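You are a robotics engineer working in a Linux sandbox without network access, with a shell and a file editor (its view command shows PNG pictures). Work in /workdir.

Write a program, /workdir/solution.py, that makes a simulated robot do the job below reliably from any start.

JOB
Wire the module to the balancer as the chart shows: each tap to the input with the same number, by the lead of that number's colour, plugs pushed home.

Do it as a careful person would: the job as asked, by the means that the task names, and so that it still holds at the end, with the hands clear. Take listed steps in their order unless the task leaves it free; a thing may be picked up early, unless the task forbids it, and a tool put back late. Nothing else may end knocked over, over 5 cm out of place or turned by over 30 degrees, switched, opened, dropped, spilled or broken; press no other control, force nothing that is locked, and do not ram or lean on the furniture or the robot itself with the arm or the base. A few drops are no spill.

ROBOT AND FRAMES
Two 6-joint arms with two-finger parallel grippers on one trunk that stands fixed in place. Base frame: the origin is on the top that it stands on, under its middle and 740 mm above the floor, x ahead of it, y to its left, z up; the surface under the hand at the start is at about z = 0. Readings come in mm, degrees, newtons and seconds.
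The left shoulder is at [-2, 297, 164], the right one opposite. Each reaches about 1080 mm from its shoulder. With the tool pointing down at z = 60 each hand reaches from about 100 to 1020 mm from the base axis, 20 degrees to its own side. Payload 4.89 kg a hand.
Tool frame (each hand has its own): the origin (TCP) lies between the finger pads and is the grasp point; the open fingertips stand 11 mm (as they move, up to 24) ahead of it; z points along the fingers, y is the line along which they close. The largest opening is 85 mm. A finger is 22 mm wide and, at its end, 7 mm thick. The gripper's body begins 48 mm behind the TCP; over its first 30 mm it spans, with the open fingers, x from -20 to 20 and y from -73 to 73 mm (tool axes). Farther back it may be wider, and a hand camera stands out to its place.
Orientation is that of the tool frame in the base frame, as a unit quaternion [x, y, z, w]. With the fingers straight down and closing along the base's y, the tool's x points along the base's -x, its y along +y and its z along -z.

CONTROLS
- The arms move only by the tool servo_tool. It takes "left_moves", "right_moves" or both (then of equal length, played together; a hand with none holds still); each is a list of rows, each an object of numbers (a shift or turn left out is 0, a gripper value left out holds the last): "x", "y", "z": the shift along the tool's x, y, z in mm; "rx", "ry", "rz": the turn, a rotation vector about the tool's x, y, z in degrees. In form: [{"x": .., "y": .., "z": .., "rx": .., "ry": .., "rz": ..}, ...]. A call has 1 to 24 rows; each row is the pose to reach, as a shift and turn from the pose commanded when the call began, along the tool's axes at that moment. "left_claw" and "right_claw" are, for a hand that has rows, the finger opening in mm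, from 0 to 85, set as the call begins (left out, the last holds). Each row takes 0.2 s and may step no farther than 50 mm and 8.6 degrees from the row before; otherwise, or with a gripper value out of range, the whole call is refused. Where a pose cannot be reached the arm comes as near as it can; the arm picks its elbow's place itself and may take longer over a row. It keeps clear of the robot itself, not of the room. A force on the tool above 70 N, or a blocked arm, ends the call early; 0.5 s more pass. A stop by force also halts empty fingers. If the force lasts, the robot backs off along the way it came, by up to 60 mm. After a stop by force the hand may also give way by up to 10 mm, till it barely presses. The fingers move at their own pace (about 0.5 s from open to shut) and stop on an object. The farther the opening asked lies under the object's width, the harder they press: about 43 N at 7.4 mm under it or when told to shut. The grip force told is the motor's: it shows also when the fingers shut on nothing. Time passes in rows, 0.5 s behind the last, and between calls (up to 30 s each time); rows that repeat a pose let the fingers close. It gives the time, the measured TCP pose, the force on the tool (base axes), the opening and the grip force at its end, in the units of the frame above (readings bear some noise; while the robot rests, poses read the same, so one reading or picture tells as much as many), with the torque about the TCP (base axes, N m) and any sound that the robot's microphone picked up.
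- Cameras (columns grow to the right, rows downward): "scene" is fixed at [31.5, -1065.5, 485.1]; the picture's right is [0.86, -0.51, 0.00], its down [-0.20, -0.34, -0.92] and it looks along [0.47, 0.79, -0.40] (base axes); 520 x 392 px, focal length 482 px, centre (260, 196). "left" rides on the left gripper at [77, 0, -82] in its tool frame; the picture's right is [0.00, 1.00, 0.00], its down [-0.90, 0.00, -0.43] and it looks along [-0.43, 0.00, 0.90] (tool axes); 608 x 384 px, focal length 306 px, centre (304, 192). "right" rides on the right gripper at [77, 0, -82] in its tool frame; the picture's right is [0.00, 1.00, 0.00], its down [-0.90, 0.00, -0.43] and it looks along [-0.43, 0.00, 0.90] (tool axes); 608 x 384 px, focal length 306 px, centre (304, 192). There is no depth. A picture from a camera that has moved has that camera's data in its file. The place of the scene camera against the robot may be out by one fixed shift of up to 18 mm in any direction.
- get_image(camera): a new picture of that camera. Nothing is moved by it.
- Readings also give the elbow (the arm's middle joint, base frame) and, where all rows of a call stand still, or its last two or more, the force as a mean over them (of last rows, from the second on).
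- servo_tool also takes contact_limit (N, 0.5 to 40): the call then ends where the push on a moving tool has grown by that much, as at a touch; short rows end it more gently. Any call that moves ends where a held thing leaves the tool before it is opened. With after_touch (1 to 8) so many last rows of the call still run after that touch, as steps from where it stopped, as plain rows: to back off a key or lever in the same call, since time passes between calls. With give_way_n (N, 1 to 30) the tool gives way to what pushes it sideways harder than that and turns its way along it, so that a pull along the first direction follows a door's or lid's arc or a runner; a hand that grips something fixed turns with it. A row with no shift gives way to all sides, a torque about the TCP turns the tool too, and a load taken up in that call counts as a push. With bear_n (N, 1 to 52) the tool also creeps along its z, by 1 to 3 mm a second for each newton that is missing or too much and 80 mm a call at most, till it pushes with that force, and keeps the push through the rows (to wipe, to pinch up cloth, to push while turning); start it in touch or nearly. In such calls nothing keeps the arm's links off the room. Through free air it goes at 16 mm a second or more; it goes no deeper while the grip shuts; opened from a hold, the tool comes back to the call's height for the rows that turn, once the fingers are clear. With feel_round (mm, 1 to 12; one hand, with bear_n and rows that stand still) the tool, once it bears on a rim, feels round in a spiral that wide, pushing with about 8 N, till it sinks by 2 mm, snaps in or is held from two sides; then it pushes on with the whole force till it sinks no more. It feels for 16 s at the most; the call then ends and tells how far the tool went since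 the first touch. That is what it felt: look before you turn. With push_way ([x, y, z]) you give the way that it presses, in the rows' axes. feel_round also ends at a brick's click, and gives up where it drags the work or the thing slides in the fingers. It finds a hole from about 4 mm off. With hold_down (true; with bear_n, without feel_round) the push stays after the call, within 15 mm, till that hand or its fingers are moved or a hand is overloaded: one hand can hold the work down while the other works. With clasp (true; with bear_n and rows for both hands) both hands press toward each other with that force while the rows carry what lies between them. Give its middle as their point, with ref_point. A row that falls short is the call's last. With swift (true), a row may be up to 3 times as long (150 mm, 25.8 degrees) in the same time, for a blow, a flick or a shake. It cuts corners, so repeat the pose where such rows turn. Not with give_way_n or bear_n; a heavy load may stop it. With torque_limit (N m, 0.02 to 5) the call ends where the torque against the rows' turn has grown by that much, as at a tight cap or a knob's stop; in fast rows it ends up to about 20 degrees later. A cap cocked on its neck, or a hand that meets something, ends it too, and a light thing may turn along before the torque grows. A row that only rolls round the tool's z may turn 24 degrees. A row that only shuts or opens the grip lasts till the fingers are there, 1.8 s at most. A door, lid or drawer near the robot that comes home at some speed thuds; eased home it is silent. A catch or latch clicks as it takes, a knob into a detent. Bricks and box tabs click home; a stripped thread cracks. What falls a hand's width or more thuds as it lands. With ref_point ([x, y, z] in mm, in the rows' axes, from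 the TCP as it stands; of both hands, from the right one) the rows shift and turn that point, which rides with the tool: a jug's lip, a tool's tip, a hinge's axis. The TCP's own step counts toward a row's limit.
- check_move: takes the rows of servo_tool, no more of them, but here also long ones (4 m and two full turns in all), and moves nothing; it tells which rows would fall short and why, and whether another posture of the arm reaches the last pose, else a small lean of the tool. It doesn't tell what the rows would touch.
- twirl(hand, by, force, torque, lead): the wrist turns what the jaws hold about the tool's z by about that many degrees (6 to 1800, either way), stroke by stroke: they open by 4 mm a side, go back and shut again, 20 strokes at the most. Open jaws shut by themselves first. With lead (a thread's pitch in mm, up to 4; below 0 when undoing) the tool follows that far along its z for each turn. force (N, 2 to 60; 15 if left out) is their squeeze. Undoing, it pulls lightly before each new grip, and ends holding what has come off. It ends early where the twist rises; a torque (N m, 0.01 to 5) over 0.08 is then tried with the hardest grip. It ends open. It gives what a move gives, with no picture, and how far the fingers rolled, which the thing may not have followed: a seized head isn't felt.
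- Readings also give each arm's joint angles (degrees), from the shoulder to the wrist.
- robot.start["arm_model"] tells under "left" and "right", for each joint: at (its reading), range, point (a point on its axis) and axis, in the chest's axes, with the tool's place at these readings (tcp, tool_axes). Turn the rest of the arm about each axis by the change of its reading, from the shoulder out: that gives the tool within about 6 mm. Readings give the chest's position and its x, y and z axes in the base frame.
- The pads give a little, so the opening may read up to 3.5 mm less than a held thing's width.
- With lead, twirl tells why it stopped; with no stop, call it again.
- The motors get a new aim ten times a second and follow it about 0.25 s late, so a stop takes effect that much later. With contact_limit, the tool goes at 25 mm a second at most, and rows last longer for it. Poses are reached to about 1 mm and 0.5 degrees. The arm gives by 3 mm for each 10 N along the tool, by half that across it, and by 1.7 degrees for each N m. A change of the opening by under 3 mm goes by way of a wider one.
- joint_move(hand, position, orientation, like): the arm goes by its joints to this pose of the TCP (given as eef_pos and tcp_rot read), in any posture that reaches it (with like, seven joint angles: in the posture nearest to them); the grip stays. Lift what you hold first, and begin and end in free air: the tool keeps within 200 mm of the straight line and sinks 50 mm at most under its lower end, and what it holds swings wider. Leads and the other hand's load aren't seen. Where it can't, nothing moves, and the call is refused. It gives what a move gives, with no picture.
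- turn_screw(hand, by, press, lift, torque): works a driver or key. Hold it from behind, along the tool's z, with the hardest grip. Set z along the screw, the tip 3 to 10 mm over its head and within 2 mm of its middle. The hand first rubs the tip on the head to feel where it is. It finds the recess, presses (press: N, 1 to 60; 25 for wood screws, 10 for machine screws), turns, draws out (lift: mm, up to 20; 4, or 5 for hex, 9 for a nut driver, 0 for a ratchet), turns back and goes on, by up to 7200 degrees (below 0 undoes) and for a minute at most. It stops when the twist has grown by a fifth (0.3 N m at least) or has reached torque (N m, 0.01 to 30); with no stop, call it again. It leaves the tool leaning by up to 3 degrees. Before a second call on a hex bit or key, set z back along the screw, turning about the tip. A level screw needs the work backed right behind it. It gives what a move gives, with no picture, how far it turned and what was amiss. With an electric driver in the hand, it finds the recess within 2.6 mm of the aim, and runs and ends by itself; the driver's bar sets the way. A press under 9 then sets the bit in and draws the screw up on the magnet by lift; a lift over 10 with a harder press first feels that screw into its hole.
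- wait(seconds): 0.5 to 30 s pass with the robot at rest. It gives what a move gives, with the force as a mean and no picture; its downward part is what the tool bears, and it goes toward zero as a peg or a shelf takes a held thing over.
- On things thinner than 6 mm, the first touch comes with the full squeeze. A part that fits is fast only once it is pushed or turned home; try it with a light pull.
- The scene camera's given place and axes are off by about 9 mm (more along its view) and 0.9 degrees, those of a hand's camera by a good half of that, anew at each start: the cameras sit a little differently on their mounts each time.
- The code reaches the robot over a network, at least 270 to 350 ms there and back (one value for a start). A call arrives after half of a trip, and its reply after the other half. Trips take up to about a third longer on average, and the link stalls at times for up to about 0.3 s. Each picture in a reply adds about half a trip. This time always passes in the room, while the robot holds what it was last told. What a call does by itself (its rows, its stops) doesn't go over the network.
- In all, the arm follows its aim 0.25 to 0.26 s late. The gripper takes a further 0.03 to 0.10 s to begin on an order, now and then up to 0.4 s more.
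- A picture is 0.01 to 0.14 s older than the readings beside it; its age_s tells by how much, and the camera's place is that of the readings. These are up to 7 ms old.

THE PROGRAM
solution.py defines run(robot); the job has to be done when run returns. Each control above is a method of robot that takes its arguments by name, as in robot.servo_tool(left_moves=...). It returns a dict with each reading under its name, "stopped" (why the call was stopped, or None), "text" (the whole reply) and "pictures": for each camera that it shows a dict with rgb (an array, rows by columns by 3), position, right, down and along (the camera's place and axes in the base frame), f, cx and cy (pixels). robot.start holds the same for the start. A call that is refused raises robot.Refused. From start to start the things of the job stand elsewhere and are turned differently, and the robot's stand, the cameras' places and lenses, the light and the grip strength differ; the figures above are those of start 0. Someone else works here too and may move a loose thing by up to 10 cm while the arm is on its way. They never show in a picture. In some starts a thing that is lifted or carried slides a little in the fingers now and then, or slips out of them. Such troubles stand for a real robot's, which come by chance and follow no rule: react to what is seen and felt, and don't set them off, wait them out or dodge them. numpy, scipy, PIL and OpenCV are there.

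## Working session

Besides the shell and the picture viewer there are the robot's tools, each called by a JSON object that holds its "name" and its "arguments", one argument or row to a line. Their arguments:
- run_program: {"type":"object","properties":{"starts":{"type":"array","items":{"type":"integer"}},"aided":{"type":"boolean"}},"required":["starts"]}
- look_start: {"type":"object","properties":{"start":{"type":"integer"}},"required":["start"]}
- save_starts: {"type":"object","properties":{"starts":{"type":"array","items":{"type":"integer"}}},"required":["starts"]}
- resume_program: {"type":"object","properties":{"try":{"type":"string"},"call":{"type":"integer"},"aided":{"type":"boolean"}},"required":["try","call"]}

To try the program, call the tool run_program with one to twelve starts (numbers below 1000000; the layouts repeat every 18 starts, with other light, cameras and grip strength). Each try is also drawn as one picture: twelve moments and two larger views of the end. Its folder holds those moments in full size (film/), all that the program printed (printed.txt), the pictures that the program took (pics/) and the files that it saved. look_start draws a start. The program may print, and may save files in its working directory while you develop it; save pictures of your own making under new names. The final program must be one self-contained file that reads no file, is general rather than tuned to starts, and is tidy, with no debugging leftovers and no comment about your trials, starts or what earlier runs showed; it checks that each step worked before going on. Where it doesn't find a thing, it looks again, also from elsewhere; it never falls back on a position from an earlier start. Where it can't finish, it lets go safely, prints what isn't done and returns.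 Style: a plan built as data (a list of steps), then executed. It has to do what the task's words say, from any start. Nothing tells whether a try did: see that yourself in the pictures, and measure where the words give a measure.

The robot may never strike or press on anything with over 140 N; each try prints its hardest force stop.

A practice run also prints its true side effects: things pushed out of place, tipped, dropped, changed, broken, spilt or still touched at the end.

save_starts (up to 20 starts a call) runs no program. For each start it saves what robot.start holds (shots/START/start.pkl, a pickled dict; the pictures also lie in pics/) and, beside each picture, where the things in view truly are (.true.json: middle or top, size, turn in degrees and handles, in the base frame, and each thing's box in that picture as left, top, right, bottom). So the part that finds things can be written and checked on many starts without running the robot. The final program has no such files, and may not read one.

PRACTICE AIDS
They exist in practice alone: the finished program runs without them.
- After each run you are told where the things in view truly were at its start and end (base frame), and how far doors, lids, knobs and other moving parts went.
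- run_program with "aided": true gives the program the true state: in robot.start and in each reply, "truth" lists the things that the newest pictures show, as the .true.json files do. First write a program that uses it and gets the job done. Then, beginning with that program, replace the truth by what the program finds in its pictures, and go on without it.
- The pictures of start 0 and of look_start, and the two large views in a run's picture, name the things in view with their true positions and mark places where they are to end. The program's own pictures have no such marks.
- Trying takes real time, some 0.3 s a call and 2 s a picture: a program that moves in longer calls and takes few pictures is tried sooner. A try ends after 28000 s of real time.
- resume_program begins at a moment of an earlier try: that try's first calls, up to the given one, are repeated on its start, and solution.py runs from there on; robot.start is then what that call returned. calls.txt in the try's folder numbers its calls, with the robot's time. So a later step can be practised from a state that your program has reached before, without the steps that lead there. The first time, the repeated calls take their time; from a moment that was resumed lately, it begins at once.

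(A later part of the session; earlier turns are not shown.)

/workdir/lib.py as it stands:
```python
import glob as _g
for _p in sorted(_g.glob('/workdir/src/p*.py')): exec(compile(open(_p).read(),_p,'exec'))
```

```bash
cd /workdir; cat src/p9_job.py hooks.py dv.py build.py
```

```text
# ---------------------------------------------------------------- the job

TRIES = 9
Step = namedtuple("Step", "title action arguments")


class Lead:
    """One lead: its number (from 0), its colour, and the yaw of its plug in each box where one is seated."""

    def __init__(self, number, colour):
        self.number, self.colour, self.seated = number, colour, {}
        self.side = 1 if number < 4 else -1
        self.hint, self.failures = None, []

    def open_sockets(self):
        return [Socket(box, self.number) for box in SOCKET_TOP if box not in self.seated]


class Job:
    def __init__(self, robot):
        self.rig = Rig(robot)
        self.bench = Bench(self.rig)
        self.handler = Handler(self.rig, self.bench)
        self.leads, self.views = [], []

    def prepare(self):
        self.bench.find_boxes()
        self.leads = [Lead(number, colour) for number, colour in enumerate(self.bench.read_chart())]

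    def seated_plugs(self, leads):
        return [self.handler.seated(Socket(box, lead.number), yaw) for lead in leads for box, yaw in lead.seated.items()]

    def standing(self, point):
        return point[2] > 24 and np.linalg.norm(self.bench.holes()[:, :2] - point[:2], axis=1).min() < 28

    def surveys(self, lead):
        """Sets of pictures in which the lead's plugs may show: first its side of the bench, then farther afield."""
        bench, (x, y) = self.bench, self.bench.rows["balancer"][:2]
        for side, eyes in ((lead.side, [(70, 290, 0), (260, 290, 8)]), (lead.side, [(90, 60, 0), (250, 60, 5), (-20, 100, -12)]),
                           (lead.side, [(-10, 330, -15), (130, 470, 0), (300, 420, 15)]), (-lead.side, [(70, 260, 0), (260, 260, 8)])):
            hand = "left" if side > 0 else "right"
            poses = [looking(np.array([x + ahead, y + side * aside, 390]), lean) for ahead, aside, lean in eyes]
            self.rig.park(OTHER[hand], poses)
            self.views = bench.try_looks(hand, poses)
            if self.views:
                yield self.views

    def candidates(self, lead, views):
        """Places where a loose plug of this lead seems to be, each with a socket for it and the lead's anchor."""
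        seated = [T[:3, 3] for T in self.seated_plugs([lead])]
        taken = [T[:3, 3] for T in self.seated_plugs(self.leads)]
        points = [point for point, _ in self.bench.spots(views, lead.colour)
                  if all(distance(point, other) > 16 for other in taken) and all(distance(point, other) < 400 for other in seated)]
        if seated:
            return [(point, lead.open_sockets()[0], seated[0]) for point in points[:4]]
        options = []
        for rank, point in enumerate(points[:4]):
            other = next((other for other in points[:2] if other is not point), point)
            anchor = other if other is not point and self.standing(other) else None
            costs = []
            for socket in lead.open_sockets():
                place = self.handler.seated(socket)[:3, 3]
                cost = max(distance(other, place) - 270, 0) * (1 if anchor is None else 5) + 0.3 * abs(point[0] - place[0])
                cost += 400 * sum(distance(point, failed) < 25 for failed in lead.failures) + 1000 * (rank > 1)
                costs.append((cost - 150 * self.standing(point), point, socket, anchor))
            options.append(min(costs, key=lambda option: option[0]))
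        return [option[1:] for option in sorted(options, key=lambda option: option[0])]

    def study(self, lead, point):
        """Look closely at a place.  Gives the pose of the lead's plug there and the pictures, or None."""
        bench, views = self.bench, []
        for count in range(1, 6):
            views.append(bench.close_look(point, views))
            if count == 1:
                continue
            spots = [spot for spot, _ in bench.spots(views, lead.colour, 2) if distance(spot[:2], point[:2]) < 60
                     and all(distance(spot, T[:3, 3]) > 16 for T in self.seated_plugs(self.leads))]
            if not spots and count > 2:
                return None
            point = spots[0] if spots else point
            if count > 2:
                fit = fit_plug(views, lead.colour, point, bench.things(), bench.holes())
                if fit.quality < 0.4:
                    return None
                if fit.quality > 0.5 and (fit.lead > 0.03 or count == 5):
                    return fit.T, views
        return None

    def locate(self, lead):
        for views in self.surveys(lead):
            for point, socket, anchor in self.candidates(lead, views):
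                with contextlib.suppress(Trouble):
                    found = self.study(lead, point)
                    if found is not None:
                        return *found, socket, anchor
        raise Trouble("no loose plug of it was found")

    def choose(self, lead, T, views, socket, anchor):
        """The best grasp, and whether the plug can go to the socket from it without being laid down."""
        handler, rated = self.handler, []
        in_reach = anchor is None or distance(anchor, handler.seated(socket)[:3, 3] + UP * 70) < LEASH
        takers = {hand: bool(handler.receiving_grips(OTHER[hand], socket)) for hand in HANDS}
        setbacks = sum(distance(T[:3, 3], failed) < 25 for failed in lead.failures)
        for grasp in rank_grasps(self.rig, T, *clutter(views, T, lead.colour)):
            way = handler.seating(grasp.hand, inverse(grasp.T) @ T, socket) if grasp.kind == "top" else None
            direct = in_reach and (way is not None or grasp.kind == "pin" and takers[grasp.hand])
            cost = (way[1] if way else 0) + (6 * setbacks if direct else 9 * (grasp.kind in PINCHED))
            rated.append((grasp.merit - cost, grasp, direct))
        if not rated:
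            raise Trouble("its plug cannot be reached")
        return max(rated, key=lambda option: option[0])[1:]

    def connect(self, lead):
        """Seat one more plug of the lead."""
        handler = self.handler
        for _ in range(4):
            T, views, socket, anchor = self.locate(lead)
            try:
                grasp, direct = self.choose(lead, T, views, socket, anchor)
                handler.take(grasp, T, lead.colour, anchor)
                if direct:
                    if grasp.kind == "pin":
                        handler.hand_over(socket)
                    lead.seated[socket.box] = handler.insert(socket)
                    return
                self.lay_down(lead, T[:3, 3])
            except Trouble:
                lead.failures.append(T[:3, 3])
                if handler.hand is not None:
                    with contextlib.suppress(Trouble):
                        handler.check_hold()
                        self.lay_down(lead, T[:3, 3])
                raise
        raise Trouble("its plug does not come to lie well")

    def lay_down(self, lead, origin):
        handler = self.handler
        place = self.bench.free_place(self.views, lead.colour, origin, handler.anchor, handler.hand)
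        handler.put_down(place, origin if handler.anchor is None else handler.anchor)

    def wire(self, number):
        lead = self.leads[number]
        while lead.open_sockets():
            self.connect(lead)

    def check(self):
        """Press on every seated plug; one that is not there any more counts as loose again."""
        for box, lead in itertools.product(SOCKET_TOP, self.leads):
            if box in lead.seated and not self.handler.press(Socket(box, lead.number)):
                del lead.seated[box]

    def retire(self):
        for hand in HANDS:
            self.rig.travel(hand, PARKING[hand][0], 85)

    def attempt(self, step):
        try:
            step.action(self, *step.arguments)
            return True
        except Trouble as trouble:
            print(f"{step.title}: {trouble}")
            if self.handler.hand is not None:
                with contextlib.suppress(Trouble):
                    self.handler.give_up()
            return False


def run(robot):
    job = Job(robot)
    plan = [Step("find the boxes and read the chart", Job.prepare, ())]
    plan += [Step(f"wire lead {number + 1}", Job.wire, (number,)) for number in (0, 1, 2, 3, 7, 6, 5, 4)]
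    plan += [Step("check the plugs", Job.check, ()), Step("clear the hands", Job.retire, ())]
    for step in plan:
        any(job.attempt(step) for _ in range(3))
    print("not done:", [(lead.colour, socket.box) for lead in job.leads for socket in lead.open_sockets()])


import pickle, time, sys
np.set_printoptions(precision=1, suppress=True, linewidth=200)
LOG = open('log.txt', 'w', buffering=1); STATE = dict(t=0, truth=[], n=0, calls=0, tag='')
def log(*a): print(f"{STATE['t']:.0f}#{STATE['calls']}", *[round(float(x), 2) if isinstance(x, (float, np.floating)) else x for x in a], file=LOG)
def pack(v, tag):
    d = {k: x for k, x in v.__dict__.items() if k not in ('shares', 'known_depth', 'faces', 'rgb')}; d['png'] = cv2.imencode('.png', v.rgb)[1]; d['tag'] = tag; return d
class Spy:
    def __init__(s, robot): s.robot, s.start, s.Refused = robot, robot.start, robot.Refused
    def __getattr__(s, name):
        def call(**k):
            r = getattr(s.robot, name)(**k); STATE['calls'] += 1; STATE['t'] = r.get('t', STATE['t'])
            if r.get('truth'): STATE['truth'] = r['truth']
            extra = [l[:230] for l in r['text'].split('\n') if l and not l.startswith(('t:', 'left', 'right', 'chest', 'stops so', 'hardest'))]
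            if name != 'get_image' and extra:
                h = 'left' if 'left_moves' in k else 'right'
                log('   .', h[0], np.array(r[h + '_eef_pos']), 'F', r[h + '_wrist_force'], 'w', r[h + '_grip_width'], *[e.replace('the force on the tool changed by as much as was asked', 'LIMIT').split('; the commanded')[0] for e in extra])
            return r
        return call
def true_near(T, colour):
    c = carry(T, [0, 0, 9]); tr = STATE['truth']; tr = tr if isinstance(tr, list) else tr.get('things', [])
    P = [np.array(x['centre']) for x in tr if x['name'].startswith(colour + ' plug')]
    P = [p - c for p in P if distance(p, c) < 25]
    return ('true-est', P[0]) if P else ()
_look = Bench.look
def look(self, hand, T=None):
    v = _look(self, hand, T); v.n = STATE['n']; STATE['n'] += 1
    with open(f'view{v.n:03d}.pkl', 'wb') as f: pickle.dump(dict(pack(v, STATE['tag']), rows=dict(self.rows), t=STATE['t']), f)
    return v
Bench.look = look
_fit_held = fit_held
def fit_held(views, colour, tool, grip, kind):
    g, q = _fit_held(views, colour, tool, grip, kind)
    log('  held', colour, kind, [v.n for v in views], 'q', q, 'tip moved', carry(g, [0, 0, 34]) - carry(grip, [0, 0, 34]), 'deg', angle_between(g, grip), *true_near(tool @ g, colour))
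    with open('fits.pkl', 'ab') as f: pickle.dump(dict(what='held', views=[v.n for v in views], colour=colour, tool=tool, grip=grip, kind=kind, T=tool @ g, q=q), f)
    return g, q
_fit_plug = fit_plug
def fit_plug(views, colour, point, things, holes):
    fit = _fit_plug(views, colour, point, things, holes)
    log('  fit', colour, [v.n for v in views], fit.T[:3, 3], 'q', fit.quality, 'lead', fit.lead, 'pin z', fit.T[2, 2], 'boot z', fit.T[2, 0], *true_near(fit.T, colour))
    with open('fits.pkl', 'ab') as f: pickle.dump(dict(what='fit', views=[v.n for v in views], colour=colour, point=point, T=fit.T, q=fit.quality), f)
    return fit
_furnish = Bench.furnish
def furnish(self):
    _furnish(self); pickle.dump(dict(rows=self.rows, chart=self.chart, mounts=self.rig.mount, mat=self.rig.mat), open('bench.pkl', 'wb'))
Bench.furnish = furnish
def traced(cls, name, show=lambda *a: ()):
    f = getattr(cls, name)
    def g(self, *a):
        STATE['tag'] = name; log(name, *show(self, *a))
        try: return f(self, *a)
        except Trouble as t: log('  TROUBLE in', name, ':', t); raise
    setattr(cls, name, g)
traced(Job, 'connect', lambda s, l: ('=====', l.colour, list(l.seated)))
traced(Job, 'study', lambda s, l, p: (p,))
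traced(Handler, 'take', lambda s, g, T, c, a: (g.kind, g.hand, 'merit', g.merit, 'open', g.opening, 'slant', np.degrees(np.arccos(-g.T[2, 2])), 'anchor', a))
traced(Handler, 'hand_over'); traced(Handler, 'insert', lambda s, k: (k,)); traced(Handler, 'put_down', lambda s, p, o: (p,)); traced(Handler, 'give_up')
_press = Handler.press
def press(self, k): r = _press(self, k); log('press', k, r); return r
Handler.press = press
_push = Handler.push_in
def push_in(self, home): r = _push(self, home); log('  pushed', r, self.plug()[:3, 3] - home[:3, 3]); return r
Handler.push_in = push_in
_run = run
def run(robot):
    try: _run(Spy(robot))
    finally: log('cpu', time.process_time())
from lib import *
import pickle
def load(path):
    d=pickle.load(open(path,'rb')); vs=[]
    for x in d['views']:
        v=View.__new__(View); v.__dict__.update(x); vs.append(v)
        if 'png' in x: v.rgb=cv2.imdecode(x['png'],1)
    for h in HANDS:
        m=[np.median(v.rgb[:240:4,::4],axis=(0,1)) for v in vs[:13] if v.hand==h]
        for v in vs:
            if v.hand==h and not hasattr(v,'mat'): v.mat=np.median(m,axis=0)
    d['views']=vs; return d
def sheet(ims,out,cols,sc=1,labels=None):
    ims=[cv2.resize(np.ascontiguousarray(i),None,fx=sc,fy=sc,interpolation=cv2.INTER_CUBIC if sc>1 else cv2.INTER_AREA) for i in ims]
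    H=max(i.shape[0] for i in ims);W=max(i.shape[1] for i in ims)
    rows=(len(ims)+cols-1)//cols
    M=np.zeros((rows*H,cols*W,3),np.uint8)
    for k,i in enumerate(ims):
        if i.ndim==2: i=np.dstack([i]*3)
        i=i.copy()
        if labels: cv2.putText(i,str(labels[k]),(3,12),0,0.4,(255,0,255),1)
        M[k//cols*H:k//cols*H+i.shape[0],k%cols*W:k%cols*W+i.shape[1]]=i
    cv2.imwrite(out,M[...,::-1])
def ortho(v,x0,x1,y0,y1,z,res=1.0,grid=50):
    xs=np.arange(x1,x0,-res); ys=np.arange(y1,y0,-res)
    X,Y=np.meshgrid(xs,ys,indexing='ij')
    p=v.project(np.dstack([X,Y,np.full_like(X,z)])).astype(np.float32)
    im=cv2.remap(v.rgb,p[...,0],p[...,1],cv2.INTER_CUBIC)
    if grid:
        for x in range(int(np.ceil(x0/grid))*grid,int(x1),grid):
            r=int((x1-x)/res); im[min(r,len(xs)-1),::4]=(255,0,0); cv2.putText(im,str(x),(0,r),0,0.35,(255,255,0),1)
        for y in range(int(np.ceil(y0/grid))*grid,int(y1),grid):
            c=int((y1-y)/res); im[::4,min(c,len(ys)-1)]=(255,0,0); cv2.putText(im,str(y),(c,im.shape[0]-3),0,0.35,(255,255,0),1)
    return im
def draw_box(im,v,b,col=(255,0,255),sc=1):
    c=b.corners()
    for i in range(8):
        for j in range(i+1,8):
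            if bin(i^j).count('1')==1:
                P=c[i]+np.linspace(0,1,12)[:,None]*(c[j]-c[i]); P=P[v.depth(P)>20]
                if len(P)>1: cv2.polylines(im,[np.round(((v.project(P)+.5)*sc-.5)*16).astype(np.int32)],False,col,1,cv2.LINE_AA,4)
import json,glob
def truth(s):
    out=[]
    for f in sorted(glob.glob(f'/workdir/shots/{s%18}/pics/*.true.json')):
        t=json.load(open(f)); t=t if isinstance(t,list) else t['things']
        for x in t:
            if 'plug' in x['name'] and not any(distance(x['centre'],o['centre'])<3 for o in out): out.append(x)
    return out
def scatter(sets,xr,yr,size=600,step=(.1,.1)):
    im=np.full((size,size,3),235,np.uint8)
    fx=lambda x:((x-xr[0])/(xr[1]-xr[0])*(size-1)); fy=lambda y:((yr[1]-y)/(yr[1]-yr[0])*(size-1))
    for x in np.arange(np.ceil(xr[0]/step[0])*step[0],xr[1],step[0]): im[:,int(fx(x))]=200; cv2.putText(im,f'{x:.2g}' if abs(x)>1e-6 else '0',(int(fx(x)),size-3),0,.35,(0,0,0))
    for y in np.arange(np.ceil(yr[0]/step[1])*step[1],yr[1],step[1]): im[int(fy(y))]=200; cv2.putText(im,f'{y:.2g}' if abs(y)>1e-6 else '0',(0,int(fy(y))),0,.35,(0,0,0))
    for x,y,c in sets:
        X=np.clip(fx(x),0,size-2).astype(int);Y=np.clip(fy(y),0,size-2).astype(int)
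        for a in (0,1):
            for b in (0,1): im[Y+a,X+b]=c
    return im
PAINT=dict(black=(0,0,0),brown=(120,70,30),red=(230,0,0),orange=(255,130,0),yellow=(220,220,0),green=(0,170,0),blue=(0,0,255),white=(255,0,255),gold=(0,230,230),mat=(130,160,190),teal=(0,110,110),grey=(140,140,140))

def bench_of(d):
    class R: solids=[]
    b=Bench(R()); b.rows=d['rows']; b.chart=d.get('chart'); b.furnish(); V=d['views']
    for h in HANDS:
        b.tables[h]=paint_table(np.median(np.vstack([v.rgb[:240:4,::4].reshape(-1,3) for v in V[:13] if v.hand==h]),axis=0))
    b.see=lambda vs:[(interpret(v,b.things(),b.tables[v.hand]),v)[1] for v in vs]
    v=b.see([v for v in V if v.tag=='chart'][:1])
    if v and b.chart is None:
        b.try_looks=lambda h,P:v
        try: b.order=b.read_chart()
        except Trouble as t: b.order=t
    return b
def groups(d):
    G={}
    for v in d['views']:
        if isinstance(v.tag,tuple): G.setdefault(v.tag[:2],[]).append(v)
    return G
def crop(v,im,P,mm=45,size=180):
    c=v.project(P); s=size/(2*mm*v.f/v.depth(P)); M=np.array([[s,0,size/2-s*c[0]],[0,s,size/2-s*c[1]]])
    return cv2.warpAffine(im,M,(size,size),flags=cv2.INTER_CUBIC),M
def show(v):
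    pal=np.array([PAINT[k] for k in PAINTS]+[(200,200,200)],float)
    return np.clip(v.shares/255.@pal+(1-v.shares.sum(2,keepdims=True)/255.)*255,0,255).astype(np.uint8)
np.set_printoptions(precision=2,suppress=True,linewidth=200)

def from_png(f,hand):
    j=json.load(open(f[:-3]+'json')); j['rgb']=cv2.imread(f)[...,::-1].copy()
    class R: at={h:np.eye(4) for h in HANDS}; opening={h:0 for h in HANDS}; mount={h:(np.eye(4),np.zeros(3)) for h in HANDS}; mat={}
    return View(hand,j,R)
def draw_plug(v,T,P=None,mm=40,size=150,im=None):
    im,M=crop(v,v.rgb if im is None else im,T[:3,3] if P is None else P,mm,size); im=im.copy()
    px=lambda Q:np.round((v.project(carry(T,np.array(Q,float)))@M[:,:2].T+M[:,2])*16).astype(np.int32)
    c=Box(np.eye(4),2*BODY).corners(); eye=carry(inverse(T),v.eye); hid=int(np.argmin(c@np.sign(eye)))
    for i in range(8):
        for j in range(i+1,8):
            if bin(i^j).count('1')==1 and hid not in(i,j): cv2.polylines(im,[px([c[i],c[j]])],False,(255,0,255),1,cv2.LINE_AA,4)
    cv2.polylines(im,[px([[0,0,16],[0,0,34]])],False,(0,255,255),1,cv2.LINE_AA,4); cv2.polylines(im,[px([[7.5,0,8],[20,0,8]])],False,(0,255,0),1,cv2.LINE_AA,4)
    return im

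class Run:
        import os
        s.path=path if os.path.exists(path) else glob.glob(f'/workdir/runs/*{path}')[0]; d=pickle.load(open(s.path+'/bench.pkl','rb')); s.d=d
        rig=Rig.__new__(Rig); rig.holding=set(); rig.mat=d['mat']; rig.mount=d['mounts']; s.rig=rig
        b=s.b=Bench(rig); b.rows=d['rows']; b.chart=d['chart']; b.furnish(); b.tables={h:paint_table(m) for h,m in d['mat'].items()}
        s.fits=[]
        if os.path.exists(s.path+'/fits.pkl'):
          with open(s.path+'/fits.pkl','rb') as f:
            while True:
                try: s.fits.append(pickle.load(f))
                except EOFError: break
    def view(s,n,see=True):
        x=pickle.load(open(f'{s.path}/view{n:03d}.pkl','rb')); v=View.__new__(View); v.__dict__.update(x); v.rgb=cv2.imdecode(x['png'],1); v.n=n
        v.correct(*s.rig.mount[v.hand]); v.mat=s.rig.mat[v.hand]
        if 'rows' in x and x['rows']: s.b.rows=x['rows']
        if see: interpret(v,s.b.things(),s.b.tables[v.hand])
        return v
import sys,glob
parts=sorted(glob.glob('/workdir/src/p*.py'))+sys.argv[1:]
open('/workdir/solution.py','w').write(''.join(open(p).read() for p in parts))
```

```bash
cd /workdir; cat t2.py; time python3 t2.py 0 3 4 2>&1 | tail -70; df -h /workdir | tail -1; free -m
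```

```text
from dv import *
import time,sys
ims=[];lab=[];errs=[]
for s in map(int,sys.argv[1:]):
  d=load(f'runs/010_start{s}/data.pkl'); b=bench_of(d); tr=truth(s); line=''
  for key,V in groups(d).items():
    b.see(V); t=time.process_time(); sp=[x for x in b.spots(V,key[0]) if distance(x[0][:2],V[0].tag[2][:2])<45]
    if not sp: line+=f'{key} none; '; continue
    f=fit_plug(V,key[0],sp[0][0],b.things(),b.holes()); t=time.process_time()-t
    c=carry(f.T,[0,0,9.]); tt=[x for x in tr if key[0] in x['name'] and distance(x['centre'],c)<25]
    e=(c-tt[0]['centre']) if tt else None
    if tt: errs.append(e)
    line+=f"{key[0]}{key[1]} q{f.quality:.2f} l{f.lead:.2f} "+(f"{np.round(e).astype(int).tolist()} t{np.degrees(np.arccos(abs(f.T[2,2])))-tt[0]['tilt']:.0f}" if tt else '')+'; '
    ims+=[draw_plug(v,f.T,size=150,mm=36) for v in V]; lab+=[f'{s} {key[0]} {f.quality:.2f}']+['']*(len(V)-1)
  print(s,line,round(t,2))
print(np.median(errs,0),np.median(np.abs(errs),0))
sheet(ims,'v/a.png',12,1,lab)
0 yellow0 q0.71 l0.06 [1, 2, 0] t-3; yellow1 q0.65 l0.12 [0, 2, 1] t3; green0 q0.85 l0.11 ; ('green', 1) none; blue0 q0.90 l0.12 ; blue1 q0.85 l0.09 ; white0 q0.89 l0.09 ; ('white', 1) none; black0 q0.86 l0.10 ; black1 q0.74 l0.05 [1, 1, 0] t1; brown0 q0.80 l0.05 [0, 1, -1] t2; brown1 q0.76 l0.06 [1, 1, 0] t-2; red0 q0.95 l0.01 [0, 1, 0] t-1; red1 q0.85 l0.18 [1, 1, 0] t1; orange0 q0.88 l0.01 [1, 0, -1] t-1; orange1 q0.77 l0.19 [1, 1, 1] t2;  0.64
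3 yellow0 q0.71 l0.02 [-1, -1, -1] t-0; yellow1 q0.72 l0.07 [0, 0, 0] t-30; green0 q0.81 l0.10 ; green1 q0.93 l0.12 [0, 0, -1] t-3; blue0 q0.93 l0.08 ; blue1 q0.91 l0.11 ; white0 q0.82 l0.02 ; white1 q0.74 l0.05 ; black0 q0.82 l0.06 [0, -1, -1] t-4; black1 q0.81 l0.12 [0, 0, -1] t3; brown0 q0.80 l0.04 [0, -1, 0] t-2; brown1 q0.70 l0.09 ; red0 q0.90 l0.04 [-1, 0, 0] t-1; red1 q0.92 l0.07 [0, -1, 0] t4; orange0 q0.86 l0.07 [0, 0, 0] t-2; orange1 q0.71 l0.11 [0, 0, 0] t3;  0.81
4 yellow0 q0.60 l0.04 [1, 0, -1] t-1; yellow1 q0.59 l0.14 [0, 0, 0] t3; green0 q0.89 l0.08 [1, 1, -1] t-1; green1 q0.79 l0.04 ; blue0 q0.92 l0.08 ; blue1 q0.88 l0.06 ; white0 q0.74 l0.09 ; white1 q0.66 l0.04 ; black0 q0.80 l0.15 [1, 0, -1] t4; black1 q0.82 l0.04 [1, 0, -1] t-2; brown0 q0.77 l0.10 ; brown1 q0.79 l0.02 [0, 1, -1] t-2; red0 q0.86 l0.07 [1, 0, -1] t-1; red1 q0.86 l0.08 [1, 0, 0] t-0; orange0 q0.86 l0.08 [1, 1, 0] t-2; orange1 q0.62 l0.11 [1, -1, 0] t3;  0.79
[ 0.4   0.31 -0.47] [0.73 0.53 0.49]
/dev/vda        252G  1.9G   80G   3% /
               total        used        free      shared  buff/cache   available
Mem:            3991         349        3513          13         346        3642
Swap:              0           0           0
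real	0m52.289s
user	0m49.239s
sys	0m3.651s
```

```bash
cd /workdir; python3 build.py hooks.py
```

```text
(no output)
```

{"name": "run_program", "arguments": {
  "starts": [0,3,4,5,7,14],
  "aided": true
}}

```text
start 0: the program ran to its end; ended at 2206 s after 1160 calls; force stops 0; side effects: none; picture: runs/013_start0/film.png
truly, at the start (base frame, mm): black lead middle [334.0, 79.0, 18.0]; black plug middle [503.0, 103.0, 31.0], turned 148.0 degrees; brown lead middle [420.0, 208.0, 4.0]; brown plug middle [539.0, 188.0, 9.0], turned -52.0 degrees; brown plug middle [284.0, 283.0, 7.0], turned -123.0 degrees; red lead middle [399.0, 62.0, 18.0]; red plug middle [532.0, 24.0, 14.0], turned 133.0 degrees; red plug middle [260.0, 17.0, 31.0], turned 90.0 degrees; orange lead middle [432.0, 62.0, 18.0]; orange plug middle [531.0, 49.0, 8.0], turned -34.0 degrees; orange plug middle [260.0, 59.0, 31.0], turned 90.0 degrees; yellow lead middle [348.0, -516.0, 15.0]; yellow plug middle [480.0, -459.0, 31.0], turned 90.0 degrees; yellow plug middle [204.0, -484.0, 8.0], turned -16.0 degrees; green lead middle [520.0, -397.0, 21.0]; green plug middle [650.0, -441.0, 7.0], turned -64.0 degrees
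truly, at the end (base frame, mm): black lead middle [335.0, -32.0, 78.0]; black plug middle [455.0, -50.0, 107.0], turned 86.0 degrees; black plug middle [275.0, -91.0, 62.0], turned 87.0 degrees; brown lead middle [443.0, -24.0, 69.0]; brown plug middle [379.0, -2.0, 8.0], turned 139.0 degrees; brown plug middle [453.0, -81.0, 107.0], turned -91.0 degrees; red lead middle [378.0, -104.0, 45.0]; red plug middle [275.0, -153.0, 62.0], turned -89.0 degrees; red plug middle [451.0, -112.0, 107.0], turned -92.0 degrees; orange lead middle [322.0, -158.0, 72.0]; orange plug middle [275.0, -185.0, 62.0], turned -160.0 degrees; orange plug middle [449.0, -143.0, 107.0], turned -51.0 degrees; yellow lead middle [295.0, -347.0, 47.0]; yellow plug middle [275.0, -215.0, 62.0], turned -89.0 degrees; yellow plug middle [218.0, -498.0, 11.0], turned 106.0 degrees; green lead middle [378.0, -178.0, 66.0]
wire lead 1: there is no place to hand the plug over
wire lead 1: there is no place to hand the plug over
wire lead 2: its plug cannot be reached
wire lead 2: its plug cannot be reached
wire lead 2: the fingers shut to 0.0 mm
wire lead 8: no loose plug of it was found
wire lead 8: no loose plug of it was found
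wire lead 8: no loose plug of it was found
wire lead 7: the lead is caught
wire lead 7: the left hand did not get there (None)
wire lead 7: its plug cannot be reached
wire lead 6: the fingers shut to 0.1 mm
wire lead 6: the left hand did not get there (None)
wire lead 6: the lead is caught
wire lead 5: its plug cannot be reached
wire lead 5: its plug cannot be reached
wire lead 5: its plug cannot be reached
not done: [('brown', 'balancer'), ('yellow', 'module'), ('green', 'balancer'), ('blue', 'balancer'), ('white', 'module')]

start 3: the program crashed; ended at 397 s after 218 calls; force stops 0; side effects: tap lead brown is still touched; picture: runs/013_start3/film.png
truly, at the start (base frame, mm): black lead middle [446.0, 332.0, 22.0]; black plug middle [564.0, 306.0, 7.0], turned -160.0 degrees; black plug middle [260.0, 301.0, 31.0], turned 90.0 degrees; brown lead middle [403.0, 402.0, 8.0]; brown plug middle [485.0, 419.0, 8.0], turned 7.0 degrees; red lead middle [424.0, 182.0, 4.0]; red plug middle [487.0, 171.0, 10.0], turned -26.0 degrees; red plug middle [343.0, 79.0, 7.0], turned 68.0 degrees; orange lead middle [401.0, 321.0, 15.0]; orange plug middle [545.0, 285.0, 7.0], turned -176.0 degrees; orange plug middle [260.0, 259.0, 31.0], turned 89.0 degrees; yellow lead middle [406.0, -256.0, 21.0]; yellow plug middle [531.0, -272.0, 7.0], turned -167.0 degrees; yellow plug middle [223.0, -257.0, 14.0], turned -60.0 degrees; green lead middle [377.0, -213.0, 21.0]; green plug middle [541.0, -188.0, 8.0], turned -133.0 degrees
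truly, at the end (base frame, mm): black lead middle [398.0, 146.0, 44.0]; black plug middle [458.0, 108.0, 107.0], turned 89.0 degrees; black plug middle [275.0, 109.0, 62.0], turned 90.0 degrees; brown lead middle [323.0, 133.0, 53.0]; brown plug middle [275.0, 78.0, 62.0], turned -88.0 degrees; brown plug middle [312.0, 273.0, 35.0], turned -39.0 degrees; red lead middle [424.0, 182.0, 4.0]; red plug middle [487.0, 172.0, 10.0], turned -49.0 degrees; red plug middle [343.0, 79.0, 7.0], turned 69.0 degrees; orange lead middle [399.0, 315.0, 15.0]; orange plug middle [540.0, 284.0, 7.0], turned -178.0 degrees; orange plug middle [260.0, 259.0, 31.0], turned 72.0 degrees; yellow lead middle [406.0, -256.0, 21.0]; yellow plug middle [531.0, -272.0, 7.0], turned -167.0 degrees; yellow plug middle [223.0, -257.0, 14.0], turned -60.0 degrees; green lead middle [377.0, -213.0, 21.0]
wire lead 2: the right hand did not get there (None)
wire lead 2: the fingers shut to 1.0 mm
Traceback (most recent call last):
  File "solution.py", line 1785, in run
    try: _run(Spy(robot))
         ~~~~^^^^^^^^^^^^
  File "solution.py", line 1717, in run
    any(job.attempt(step) for _ in range(3))
    ~~~^^^^^^^^^^^^^^^^^^^^^^^^^^^^^^^^^^^^^
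  File "solution.py", line 1717, in <genexpr>
    any(job.attempt(step) for _ in range(3))
        ~~~~~~~~~~~^^^^^^
  File "solution.py", line 1701, in attempt
    step.action(self, *step.arguments)
    ~~~~~~~~~~~^^^^^^^^^^^^^^^^^^^^^^^
  File "solution.py", line 1687, in wire
    self.connect(lead)
    ~~~~~~~~~~~~^^^^^^
  File "solution.py", line 1770, in g
    try: return f(self, *a)
                ~^^^^^^^^^^
  File "solution.py", line 1669, in connect
    self.lay_down(lead, T[:3, 3])
    ~~~~~~~~~~~~~^^^^^^^^^^^^^^^^
  File "solution.py", line 1681, in lay_down
    place = self.bench.free_place(self.views, lead.colour, origin, handler.anchor, handler.hand)
  File "solution.py", line 840, in free_place
    grid = np.mgrid[x - 140:x + 340:4, y - 640:y + 640:4, 3:4].reshape(3, 120, 320).transpose(1, 2, 0)
           ~~~~~~~~~~~~~~~~~~~~~~~~~~~~~~~~~~~~~~~~~~~~~~~~~~~~~~~~~~~^^^^^^^^^^^^^
ValueError: cannot reshape array of size 116160 into shape (3,120,320)

start 4: the program ran to its end; ended at 1353 s after 750 calls; force stops 0; side effects: none; picture: runs/013_start4/film.png
truly, at the start (base frame, mm): black lead middle [414.0, 538.0, 16.0]; black plug middle [574.0, 490.0, 7.0], turned 168.0 degrees; black plug middle [260.0, 501.0, 31.0], turned 90.0 degrees; brown lead middle [428.0, 659.0, 3.0]; brown plug middle [280.0, 611.0, 7.0], turned 36.0 degrees; red lead middle [272.0, 398.0, 16.0]; red plug middle [391.0, 423.0, 7.0], turned -114.0 degrees; red plug middle [172.0, 283.0, 7.0], turned 37.0 degrees; orange lead middle [395.0, 516.0, 14.0]; orange plug middle [539.0, 469.0, 8.0], turned 171.0 degrees; orange plug middle [260.0, 459.0, 31.0], turned 90.0 degrees; yellow lead middle [294.0, -65.0, 27.0]; yellow plug middle [480.0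, -59.0, 31.0], turned 90.0 degrees; yellow plug middle [187.0, -48.0, 7.0], turned -34.0 degrees; green lead middle [233.0, 30.0, 17.0]; green plug middle [327.0, 31.0, 7.0], turned -47.0 degrees
truly, at the end (base frame, mm): black lead middle [350.0, 326.0, 45.0]; black plug middle [239.0, 372.0, 8.0], turned 6.0 degrees; black plug middle [468.0, 338.0, 107.0], turned -102.0 degrees; brown lead middle [410.0, 394.0, 33.0]; brown plug middle [439.0, 530.0, 17.0], turned -27.0 degrees; brown plug middle [462.0, 307.0, 107.0], turned -102.0 degrees; red lead middle [395.0, 302.0, 86.0]; red plug middle [455.0, 277.0, 107.0], turned 76.0 degrees; red plug middle [275.0, 247.0, 62.0], turned 91.0 degrees; orange lead middle [344.0, 272.0, 78.0]; orange plug middle [449.0, 246.0, 107.0], turned 77.0 degrees; orange plug middle [275.0, 216.0, 62.0], turned 90.0 degrees; yellow lead middle [294.0, -65.0, 27.0]; yellow plug middle [480.0, -59.0, 31.0], turned 90.0 degrees; yellow plug middle [187.0, -48.0, 7.0], turned -34.0 degrees; green lead middle [233.0, 30.0, 17.0]
wire lead 1: the lead is caught
wire lead 1: the lead is caught
wire lead 1: the fingers met something on the way in
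wire lead 2: the other hand did not get hold of the plug
wire lead 2: the lead is caught
wire lead 2: the lead is caught
wire lead 4: the other hand did not get hold of the plug
wire lead 8: no loose plug of it was found
wire lead 8: no loose plug of it was found
wire lead 8: no loose plug of it was found
wire lead 7: no loose plug of it was found
wire lead 7: no loose plug of it was found
wire lead 7: no loose plug of it was found
wire lead 6: no loose plug of it was found
wire lead 6: no loose plug of it was found
wire lead 6: no loose plug of it was found
wire lead 5: no loose plug of it was found
wire lead 5: no loose plug of it was found
wire lead 5: no loose plug of it was found
check the plugs: the left hand did not get there (None)
check the plugs: the left hand did not get there (None)
check the plugs: the left hand did not get there (None)
clear the hands: the left hand did not get there (None)
clear the hands: the left hand did not get there (None)
clear the hands: the left hand did not get there (None)
not done: [('black', 'balancer'), ('brown', 'balancer'), ('yellow', 'module'), ('yellow', 'balancer'), ('green', 'module'), ('green', 'balancer'), ('blue', 'module'), ('blue', 'balancer'), ('white', 'module'), ('white', 'balancer')]

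start 5: the program crashed; ended at 147 s after 85 calls; force stops 0; side effects: tap lead black b is still touched; picture: runs/013_start5/film.png
truly, at the start (base frame, mm): black lead middle [320.0, 410.0, 12.0]; black plug middle [430.0, 351.0, 31.0], turned 90.0 degrees; black plug middle [210.0, 351.0, 31.0], turned 90.0 degrees; brown lead middle [383.0, 424.0, 10.0]; brown plug middle [490.0, 370.0, 7.0], turned -149.0 degrees; brown plug middle [210.0, 393.0, 31.0], turned 90.0 degrees; red lead middle [367.0, 302.0, 18.0]; red plug middle [359.0, 233.0, 8.0], turned -35.0 degrees; red plug middle [263.0, 280.0, 7.0], turned 25.0 degrees; orange lead middle [370.0, 322.0, 18.0]; orange plug middle [504.0, 297.0, 7.0], turned -111.0 degrees; orange plug middle [210.0, 309.0, 31.0], turned 90.0 degrees; yellow lead middle [271.0, -248.0, 21.0]; yellow plug middle [430.0, -209.0, 31.0], turned 90.0 degrees; yellow plug middle [131.0, -208.0, 7.0], turned -20.0 degrees; green lead middle [272.0, -205.0, 20.0]
truly, at the end (base frame, mm): black lead middle [286.0, 226.0, 29.0]; black plug middle [225.0, 159.0, 62.0], turned -90.0 degrees; black plug middle [210.0, 352.0, 63.0], turned 24.0 degrees; brown lead middle [384.0, 424.0, 10.0]; brown plug middle [210.0, 393.0, 31.0], turned 90.0 degrees; red lead middle [368.0, 302.0, 18.0]; red plug middle [263.0, 280.0, 7.0], turned 25.0 degrees; orange lead middle [370.0, 321.0, 18.0]; orange plug middle [504.0, 297.0, 7.0], turned -111.0 degrees; orange plug middle [210.0, 309.0, 31.0], turned 87.0 degrees; yellow lead middle [271.0, -248.0, 21.0]; yellow plug middle [430.0, -209.0, 31.0], turned 90.0 degrees; green lead middle [272.0, -205.0, 20.0]; green plug middle [430.0, -167.0, 31.0], turned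 90.0 degrees; blue lead middle [375.0, -303.0, 21.0]; blue plug middle [491.0, -253.0, 7.0], turned 172.0 degrees
Traceback (most recent call last):
  File "solution.py", line 1667, in connect
    lead.seated[socket.box] = handler.insert(socket)
                              ~~~~~~~~~~~~~~^^^^^^^^
  File "solution.py", line 1770, in g
    try: return f(self, *a)
                ~^^^^^^^^^^
  File "solution.py", line 1466, in insert
    self.carry_to(shifted(self.seated(socket, way[0]), UP * (HOVER + PIN_LENGTH)) @ inverse(self.grip))
    ~~~~~~~~~~~~~^^^^^^^^^^^^^^^^^^^^^^^^^^^^^^^^^^^^^^^^^^^^^^^^^^^^^^^^^^^^^^^^^^^^^^^^^^^^^^^^^^^^^^
  File "solution.py", line 1361, in carry_to
    arrived = rig.play({hand: rig.find_way(hand, goal, rig.opening[hand], SLOW, 25, self.anchor)}, contact_limit=CARRY_LIMIT)
                              ~~~~~~~~~~~~^^^^^^^^^^^^^^^^^^^^^^^^^^^^^^^^^^^^^^^^^^^^^^^^^^^^^^
  File "solution.py", line 416, in find_way
    raise Trouble(f"the {hand} hand finds no clear way")
<run_path>.Trouble: the right hand finds no clear way

During handling of the above exception, another exception occurred:

Traceback (most recent call last):
  File "solution.py", line 1785, in run
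    try: _run(Spy(robot))
         ~~~~^^^^^^^^^^^^
  File "solution.py", line 1717, in run
    any(job.attempt(step) for _ in range(3))
    ~~~^^^^^^^^^^^^^^^^^^^^^^^^^^^^^^^^^^^^^
  File "solution.py", line 1717, in <genexpr>
    any(job.attempt(step) for _ in range(3))
        ~~~~~~~~~~~^^^^^^
  File "solution.py", line 1701, in attempt
    step.action(self, *step.arguments)
    ~~~~~~~~~~~^^^^^^^^^^^^^^^^^^^^^^^
  File "solution.py", line 1687, in wire
    self.connect(lead)
    ~~~~~~~~~~~~^^^^^^
  File "solution.py", line 1770, in g
    try: return f(self, *a)
                ~^^^^^^^^^^
  File "solution.py", line 1675, in connect
    self.lay_down(lead, T[:3, 3])
    ~~~~~~~~~~~~~^^^^^^^^^^^^^^^^
  File "solution.py", line 1681, in lay_down
    place = self.bench.free_place(self.views, lead.colour, origin, handler.anchor, handler.hand)
  File "solution.py", line 840, in free_place
    grid = np.mgrid[x - 140:x + 340:4, y - 640:y + 640:4, 3:4].reshape(3, 120, 320).transpose(1, 2, 0)
           ~~~~~~~~~~~~~~~~~~~~~~~~~~~~~~~~~~~~~~~~~~~~~~~~~~~~~~~~~~~^^^^^^^^^^^^^
ValueError: cannot reshape array of size 116160 into shape (3,120,320)

start 7: the program ran to its end; ended at 2391 s after 1166 calls; force stops 0; side effects: none; picture: runs/013_start7/film.png
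truly, at the start (base frame, mm): black lead middle [290.0, 293.0, 19.0]; black plug middle [480.0, 301.0, 31.0], turned 90.0 degrees; black plug middle [164.0, 311.0, 8.0], turned -143.0 degrees; brown lead middle [357.0, 419.0, 8.0]; brown plug middle [480.0, 343.0, 31.0], turned 90.0 degrees; brown plug middle [207.0, 390.0, 7.0], turned 38.0 degrees; red lead middle [257.0, 110.0, 3.0]; red plug middle [386.0, 71.0, 8.0], turned -168.0 degrees; orange lead middle [278.0, 232.0, 11.0]; orange plug middle [381.0, 202.0, 7.0], turned -113.0 degrees; orange plug middle [171.0, 224.0, 8.0], turned -56.0 degrees; yellow lead middle [370.0, -318.0, 12.0]; yellow plug middle [480.0, -259.0, 31.0], turned 90.0 degrees; yellow plug middle [260.0, -259.0, 31.0], turned 90.0 degrees; green lead middle [388.0, -151.0, 9.0]; green plug middle [515.0, -166.0, 7.0], turned -115.0 degrees
truly, at the end (base frame, mm): black lead middle [414.0, 119.0, 63.0]; black plug middle [275.0, 109.0, 62.0], turned -89.0 degrees; black plug middle [465.0, 108.0, 110.0], turned -88.0 degrees; brown lead middle [386.0, 105.0, 48.0]; brown plug middle [275.0, 78.0, 62.0], turned -89.0 degrees; brown plug middle [465.0, 78.0, 107.0], turned -90.0 degrees; red lead middle [356.0, 68.0, 32.0]; red plug middle [394.0, 15.0, 11.0], turned -75.0 degrees; red plug middle [275.0, 47.0, 62.0], turned 89.0 degrees; orange lead middle [292.0, 188.0, 25.0]; yellow lead middle [370.0, -318.0, 12.0]; yellow plug middle [480.0, -259.0, 31.0], turned 90.0 degrees; yellow plug middle [261.0, -259.0, 31.0], turned 90.0 degrees; green lead middle [373.0, -101.0, 60.0]; green plug middle [275.0, -46.0, 63.0], turned 90.0 degrees; blue lead middle [354.0, -108.0, 57.0]
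wire lead 2: the fingers shut to 0.0 mm
wire lead 3: the plug is not seen in the hand
wire lead 3: the other hand did not get hold of the plug
wire lead 3: the plug slipped in the right hand
wire lead 4: the fingers met something on the way in
wire lead 4: the plug did not stay in its socket
wire lead 4: the plug is not seen in the hand
wire lead 8: the plug is not seen in the hand
wire lead 8: no loose plug of it was found
wire lead 8: no loose plug of it was found
wire lead 7: the fingers met something on the way in
wire lead 7: the fingers met something on the way in
wire lead 5: no loose plug of it was found
wire lead 5: no loose plug of it was found
wire lead 5: no loose plug of it was found
check the plugs: the right hand finds no clear way
check the plugs: the right hand finds no clear way
check the plugs: the right hand finds no clear way
clear the hands: the right hand finds no clear way
clear the hands: the right hand finds no clear way
clear the hands: the right hand finds no clear way
not done: [('red', 'module'), ('orange', 'module'), ('orange', 'balancer'), ('yellow', 'module'), ('yellow', 'balancer'), ('white', 'module')]

start 14: the program crashed; ended at 159 s after 87 calls; force stops 0; side effects: tap lead black b is still touched; picture: runs/013_start14/film.png
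truly, at the start (base frame, mm): black lead middle [340.0, 343.0, 14.0]; black plug middle [480.0, 301.0, 31.0], turned 90.0 degrees; black plug middle [207.0, 273.0, 8.0], turned 13.0 degrees; brown lead middle [408.0, 364.0, 4.0]; brown plug middle [579.0, 358.0, 7.0], turned -139.0 degrees; red lead middle [263.0, 165.0, 12.0]; red plug middle [369.0, 107.0, 7.0], turned -132.0 degrees; red plug middle [122.0, 165.0, 7.0], turned -15.0 degrees; orange lead middle [335.0, 231.0, 24.0]; orange plug middle [504.0, 249.0, 31.0], turned -169.0 degrees; orange plug middle [163.0, 246.0, 7.0], turned 120.0 degrees; yellow lead middle [338.0, -294.0, 16.0]; yellow plug middle [480.0, -259.0, 31.0], turned 90.0 degrees; yellow plug middle [220.0, -262.0, 7.0], turned 48.0 degrees; green lead middle [454.0, -239.0, 30.0]; green plug middle [521.0, -191.0, 7.0], turned 146.0 degrees
truly, at the end (base frame, mm): black lead middle [318.0, 185.0, 29.0]; black plug middle [275.0, 108.0, 62.0], turned -89.0 degrees; black plug middle [201.0, 267.0, 38.0], turned -53.0 degrees; brown lead middle [409.0, 368.0, 3.0]; brown plug middle [579.0, 358.0, 7.0], turned -132.0 degrees; red lead middle [263.0, 165.0, 12.0]; red plug middle [369.0, 107.0, 7.0], turned -132.0 degrees; red plug middle [122.0, 165.0, 7.0], turned -15.0 degrees; orange lead middle [335.0, 231.0, 24.0]; orange plug middle [504.0, 249.0, 31.0], turned -169.0 degrees; orange plug middle [163.0, 246.0, 7.0], turned 120.0 degrees; yellow lead middle [338.0, -294.0, 16.0]; yellow plug middle [480.0, -259.0, 31.0], turned 90.0 degrees; yellow plug middle [220.0, -262.0, 7.0], turned 48.0 degrees; green lead middle [454.0, -239.0, 30.0]; green plug middle [521.0, -191.0, 7.0], turned 146.0 degrees
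Traceback (most recent call last):
  File "solution.py", line 1785, in run
    try: _run(Spy(robot))
         ~~~~^^^^^^^^^^^^
  File "solution.py", line 1717, in run
    any(job.attempt(step) for _ in range(3))
    ~~~^^^^^^^^^^^^^^^^^^^^^^^^^^^^^^^^^^^^^
  File "solution.py", line 1717, in <genexpr>
    any(job.attempt(step) for _ in range(3))
        ~~~~~~~~~~~^^^^^^
  File "solution.py", line 1701, in attempt
    step.action(self, *step.arguments)
    ~~~~~~~~~~~^^^^^^^^^^^^^^^^^^^^^^^
  File "solution.py", line 1687, in wire
    self.connect(lead)
    ~~~~~~~~~~~~^^^^^^
  File "solution.py", line 1770, in g
    try: return f(self, *a)
                ~^^^^^^^^^^
  File "solution.py", line 1669, in connect
    self.lay_down(lead, T[:3, 3])
    ~~~~~~~~~~~~~^^^^^^^^^^^^^^^^
  File "solution.py", line 1681, in lay_down
    place = self.bench.free_place(self.views, lead.colour, origin, handler.anchor, handler.hand)
  File "solution.py", line 840, in free_place
    grid = np.mgrid[x - 140:x + 340:4, y - 640:y + 640:4, 3:4].reshape(3, 120, 320).transpose(1, 2, 0)
           ~~~~~~~~~~~~~~~~~~~~~~~~~~~~~~~~~~~~~~~~~~~~~~~~~~~~~~~~~~~^^^^^^^^^^^^^
ValueError: cannot reshape array of size 116160 into shape (3,120,320)
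```

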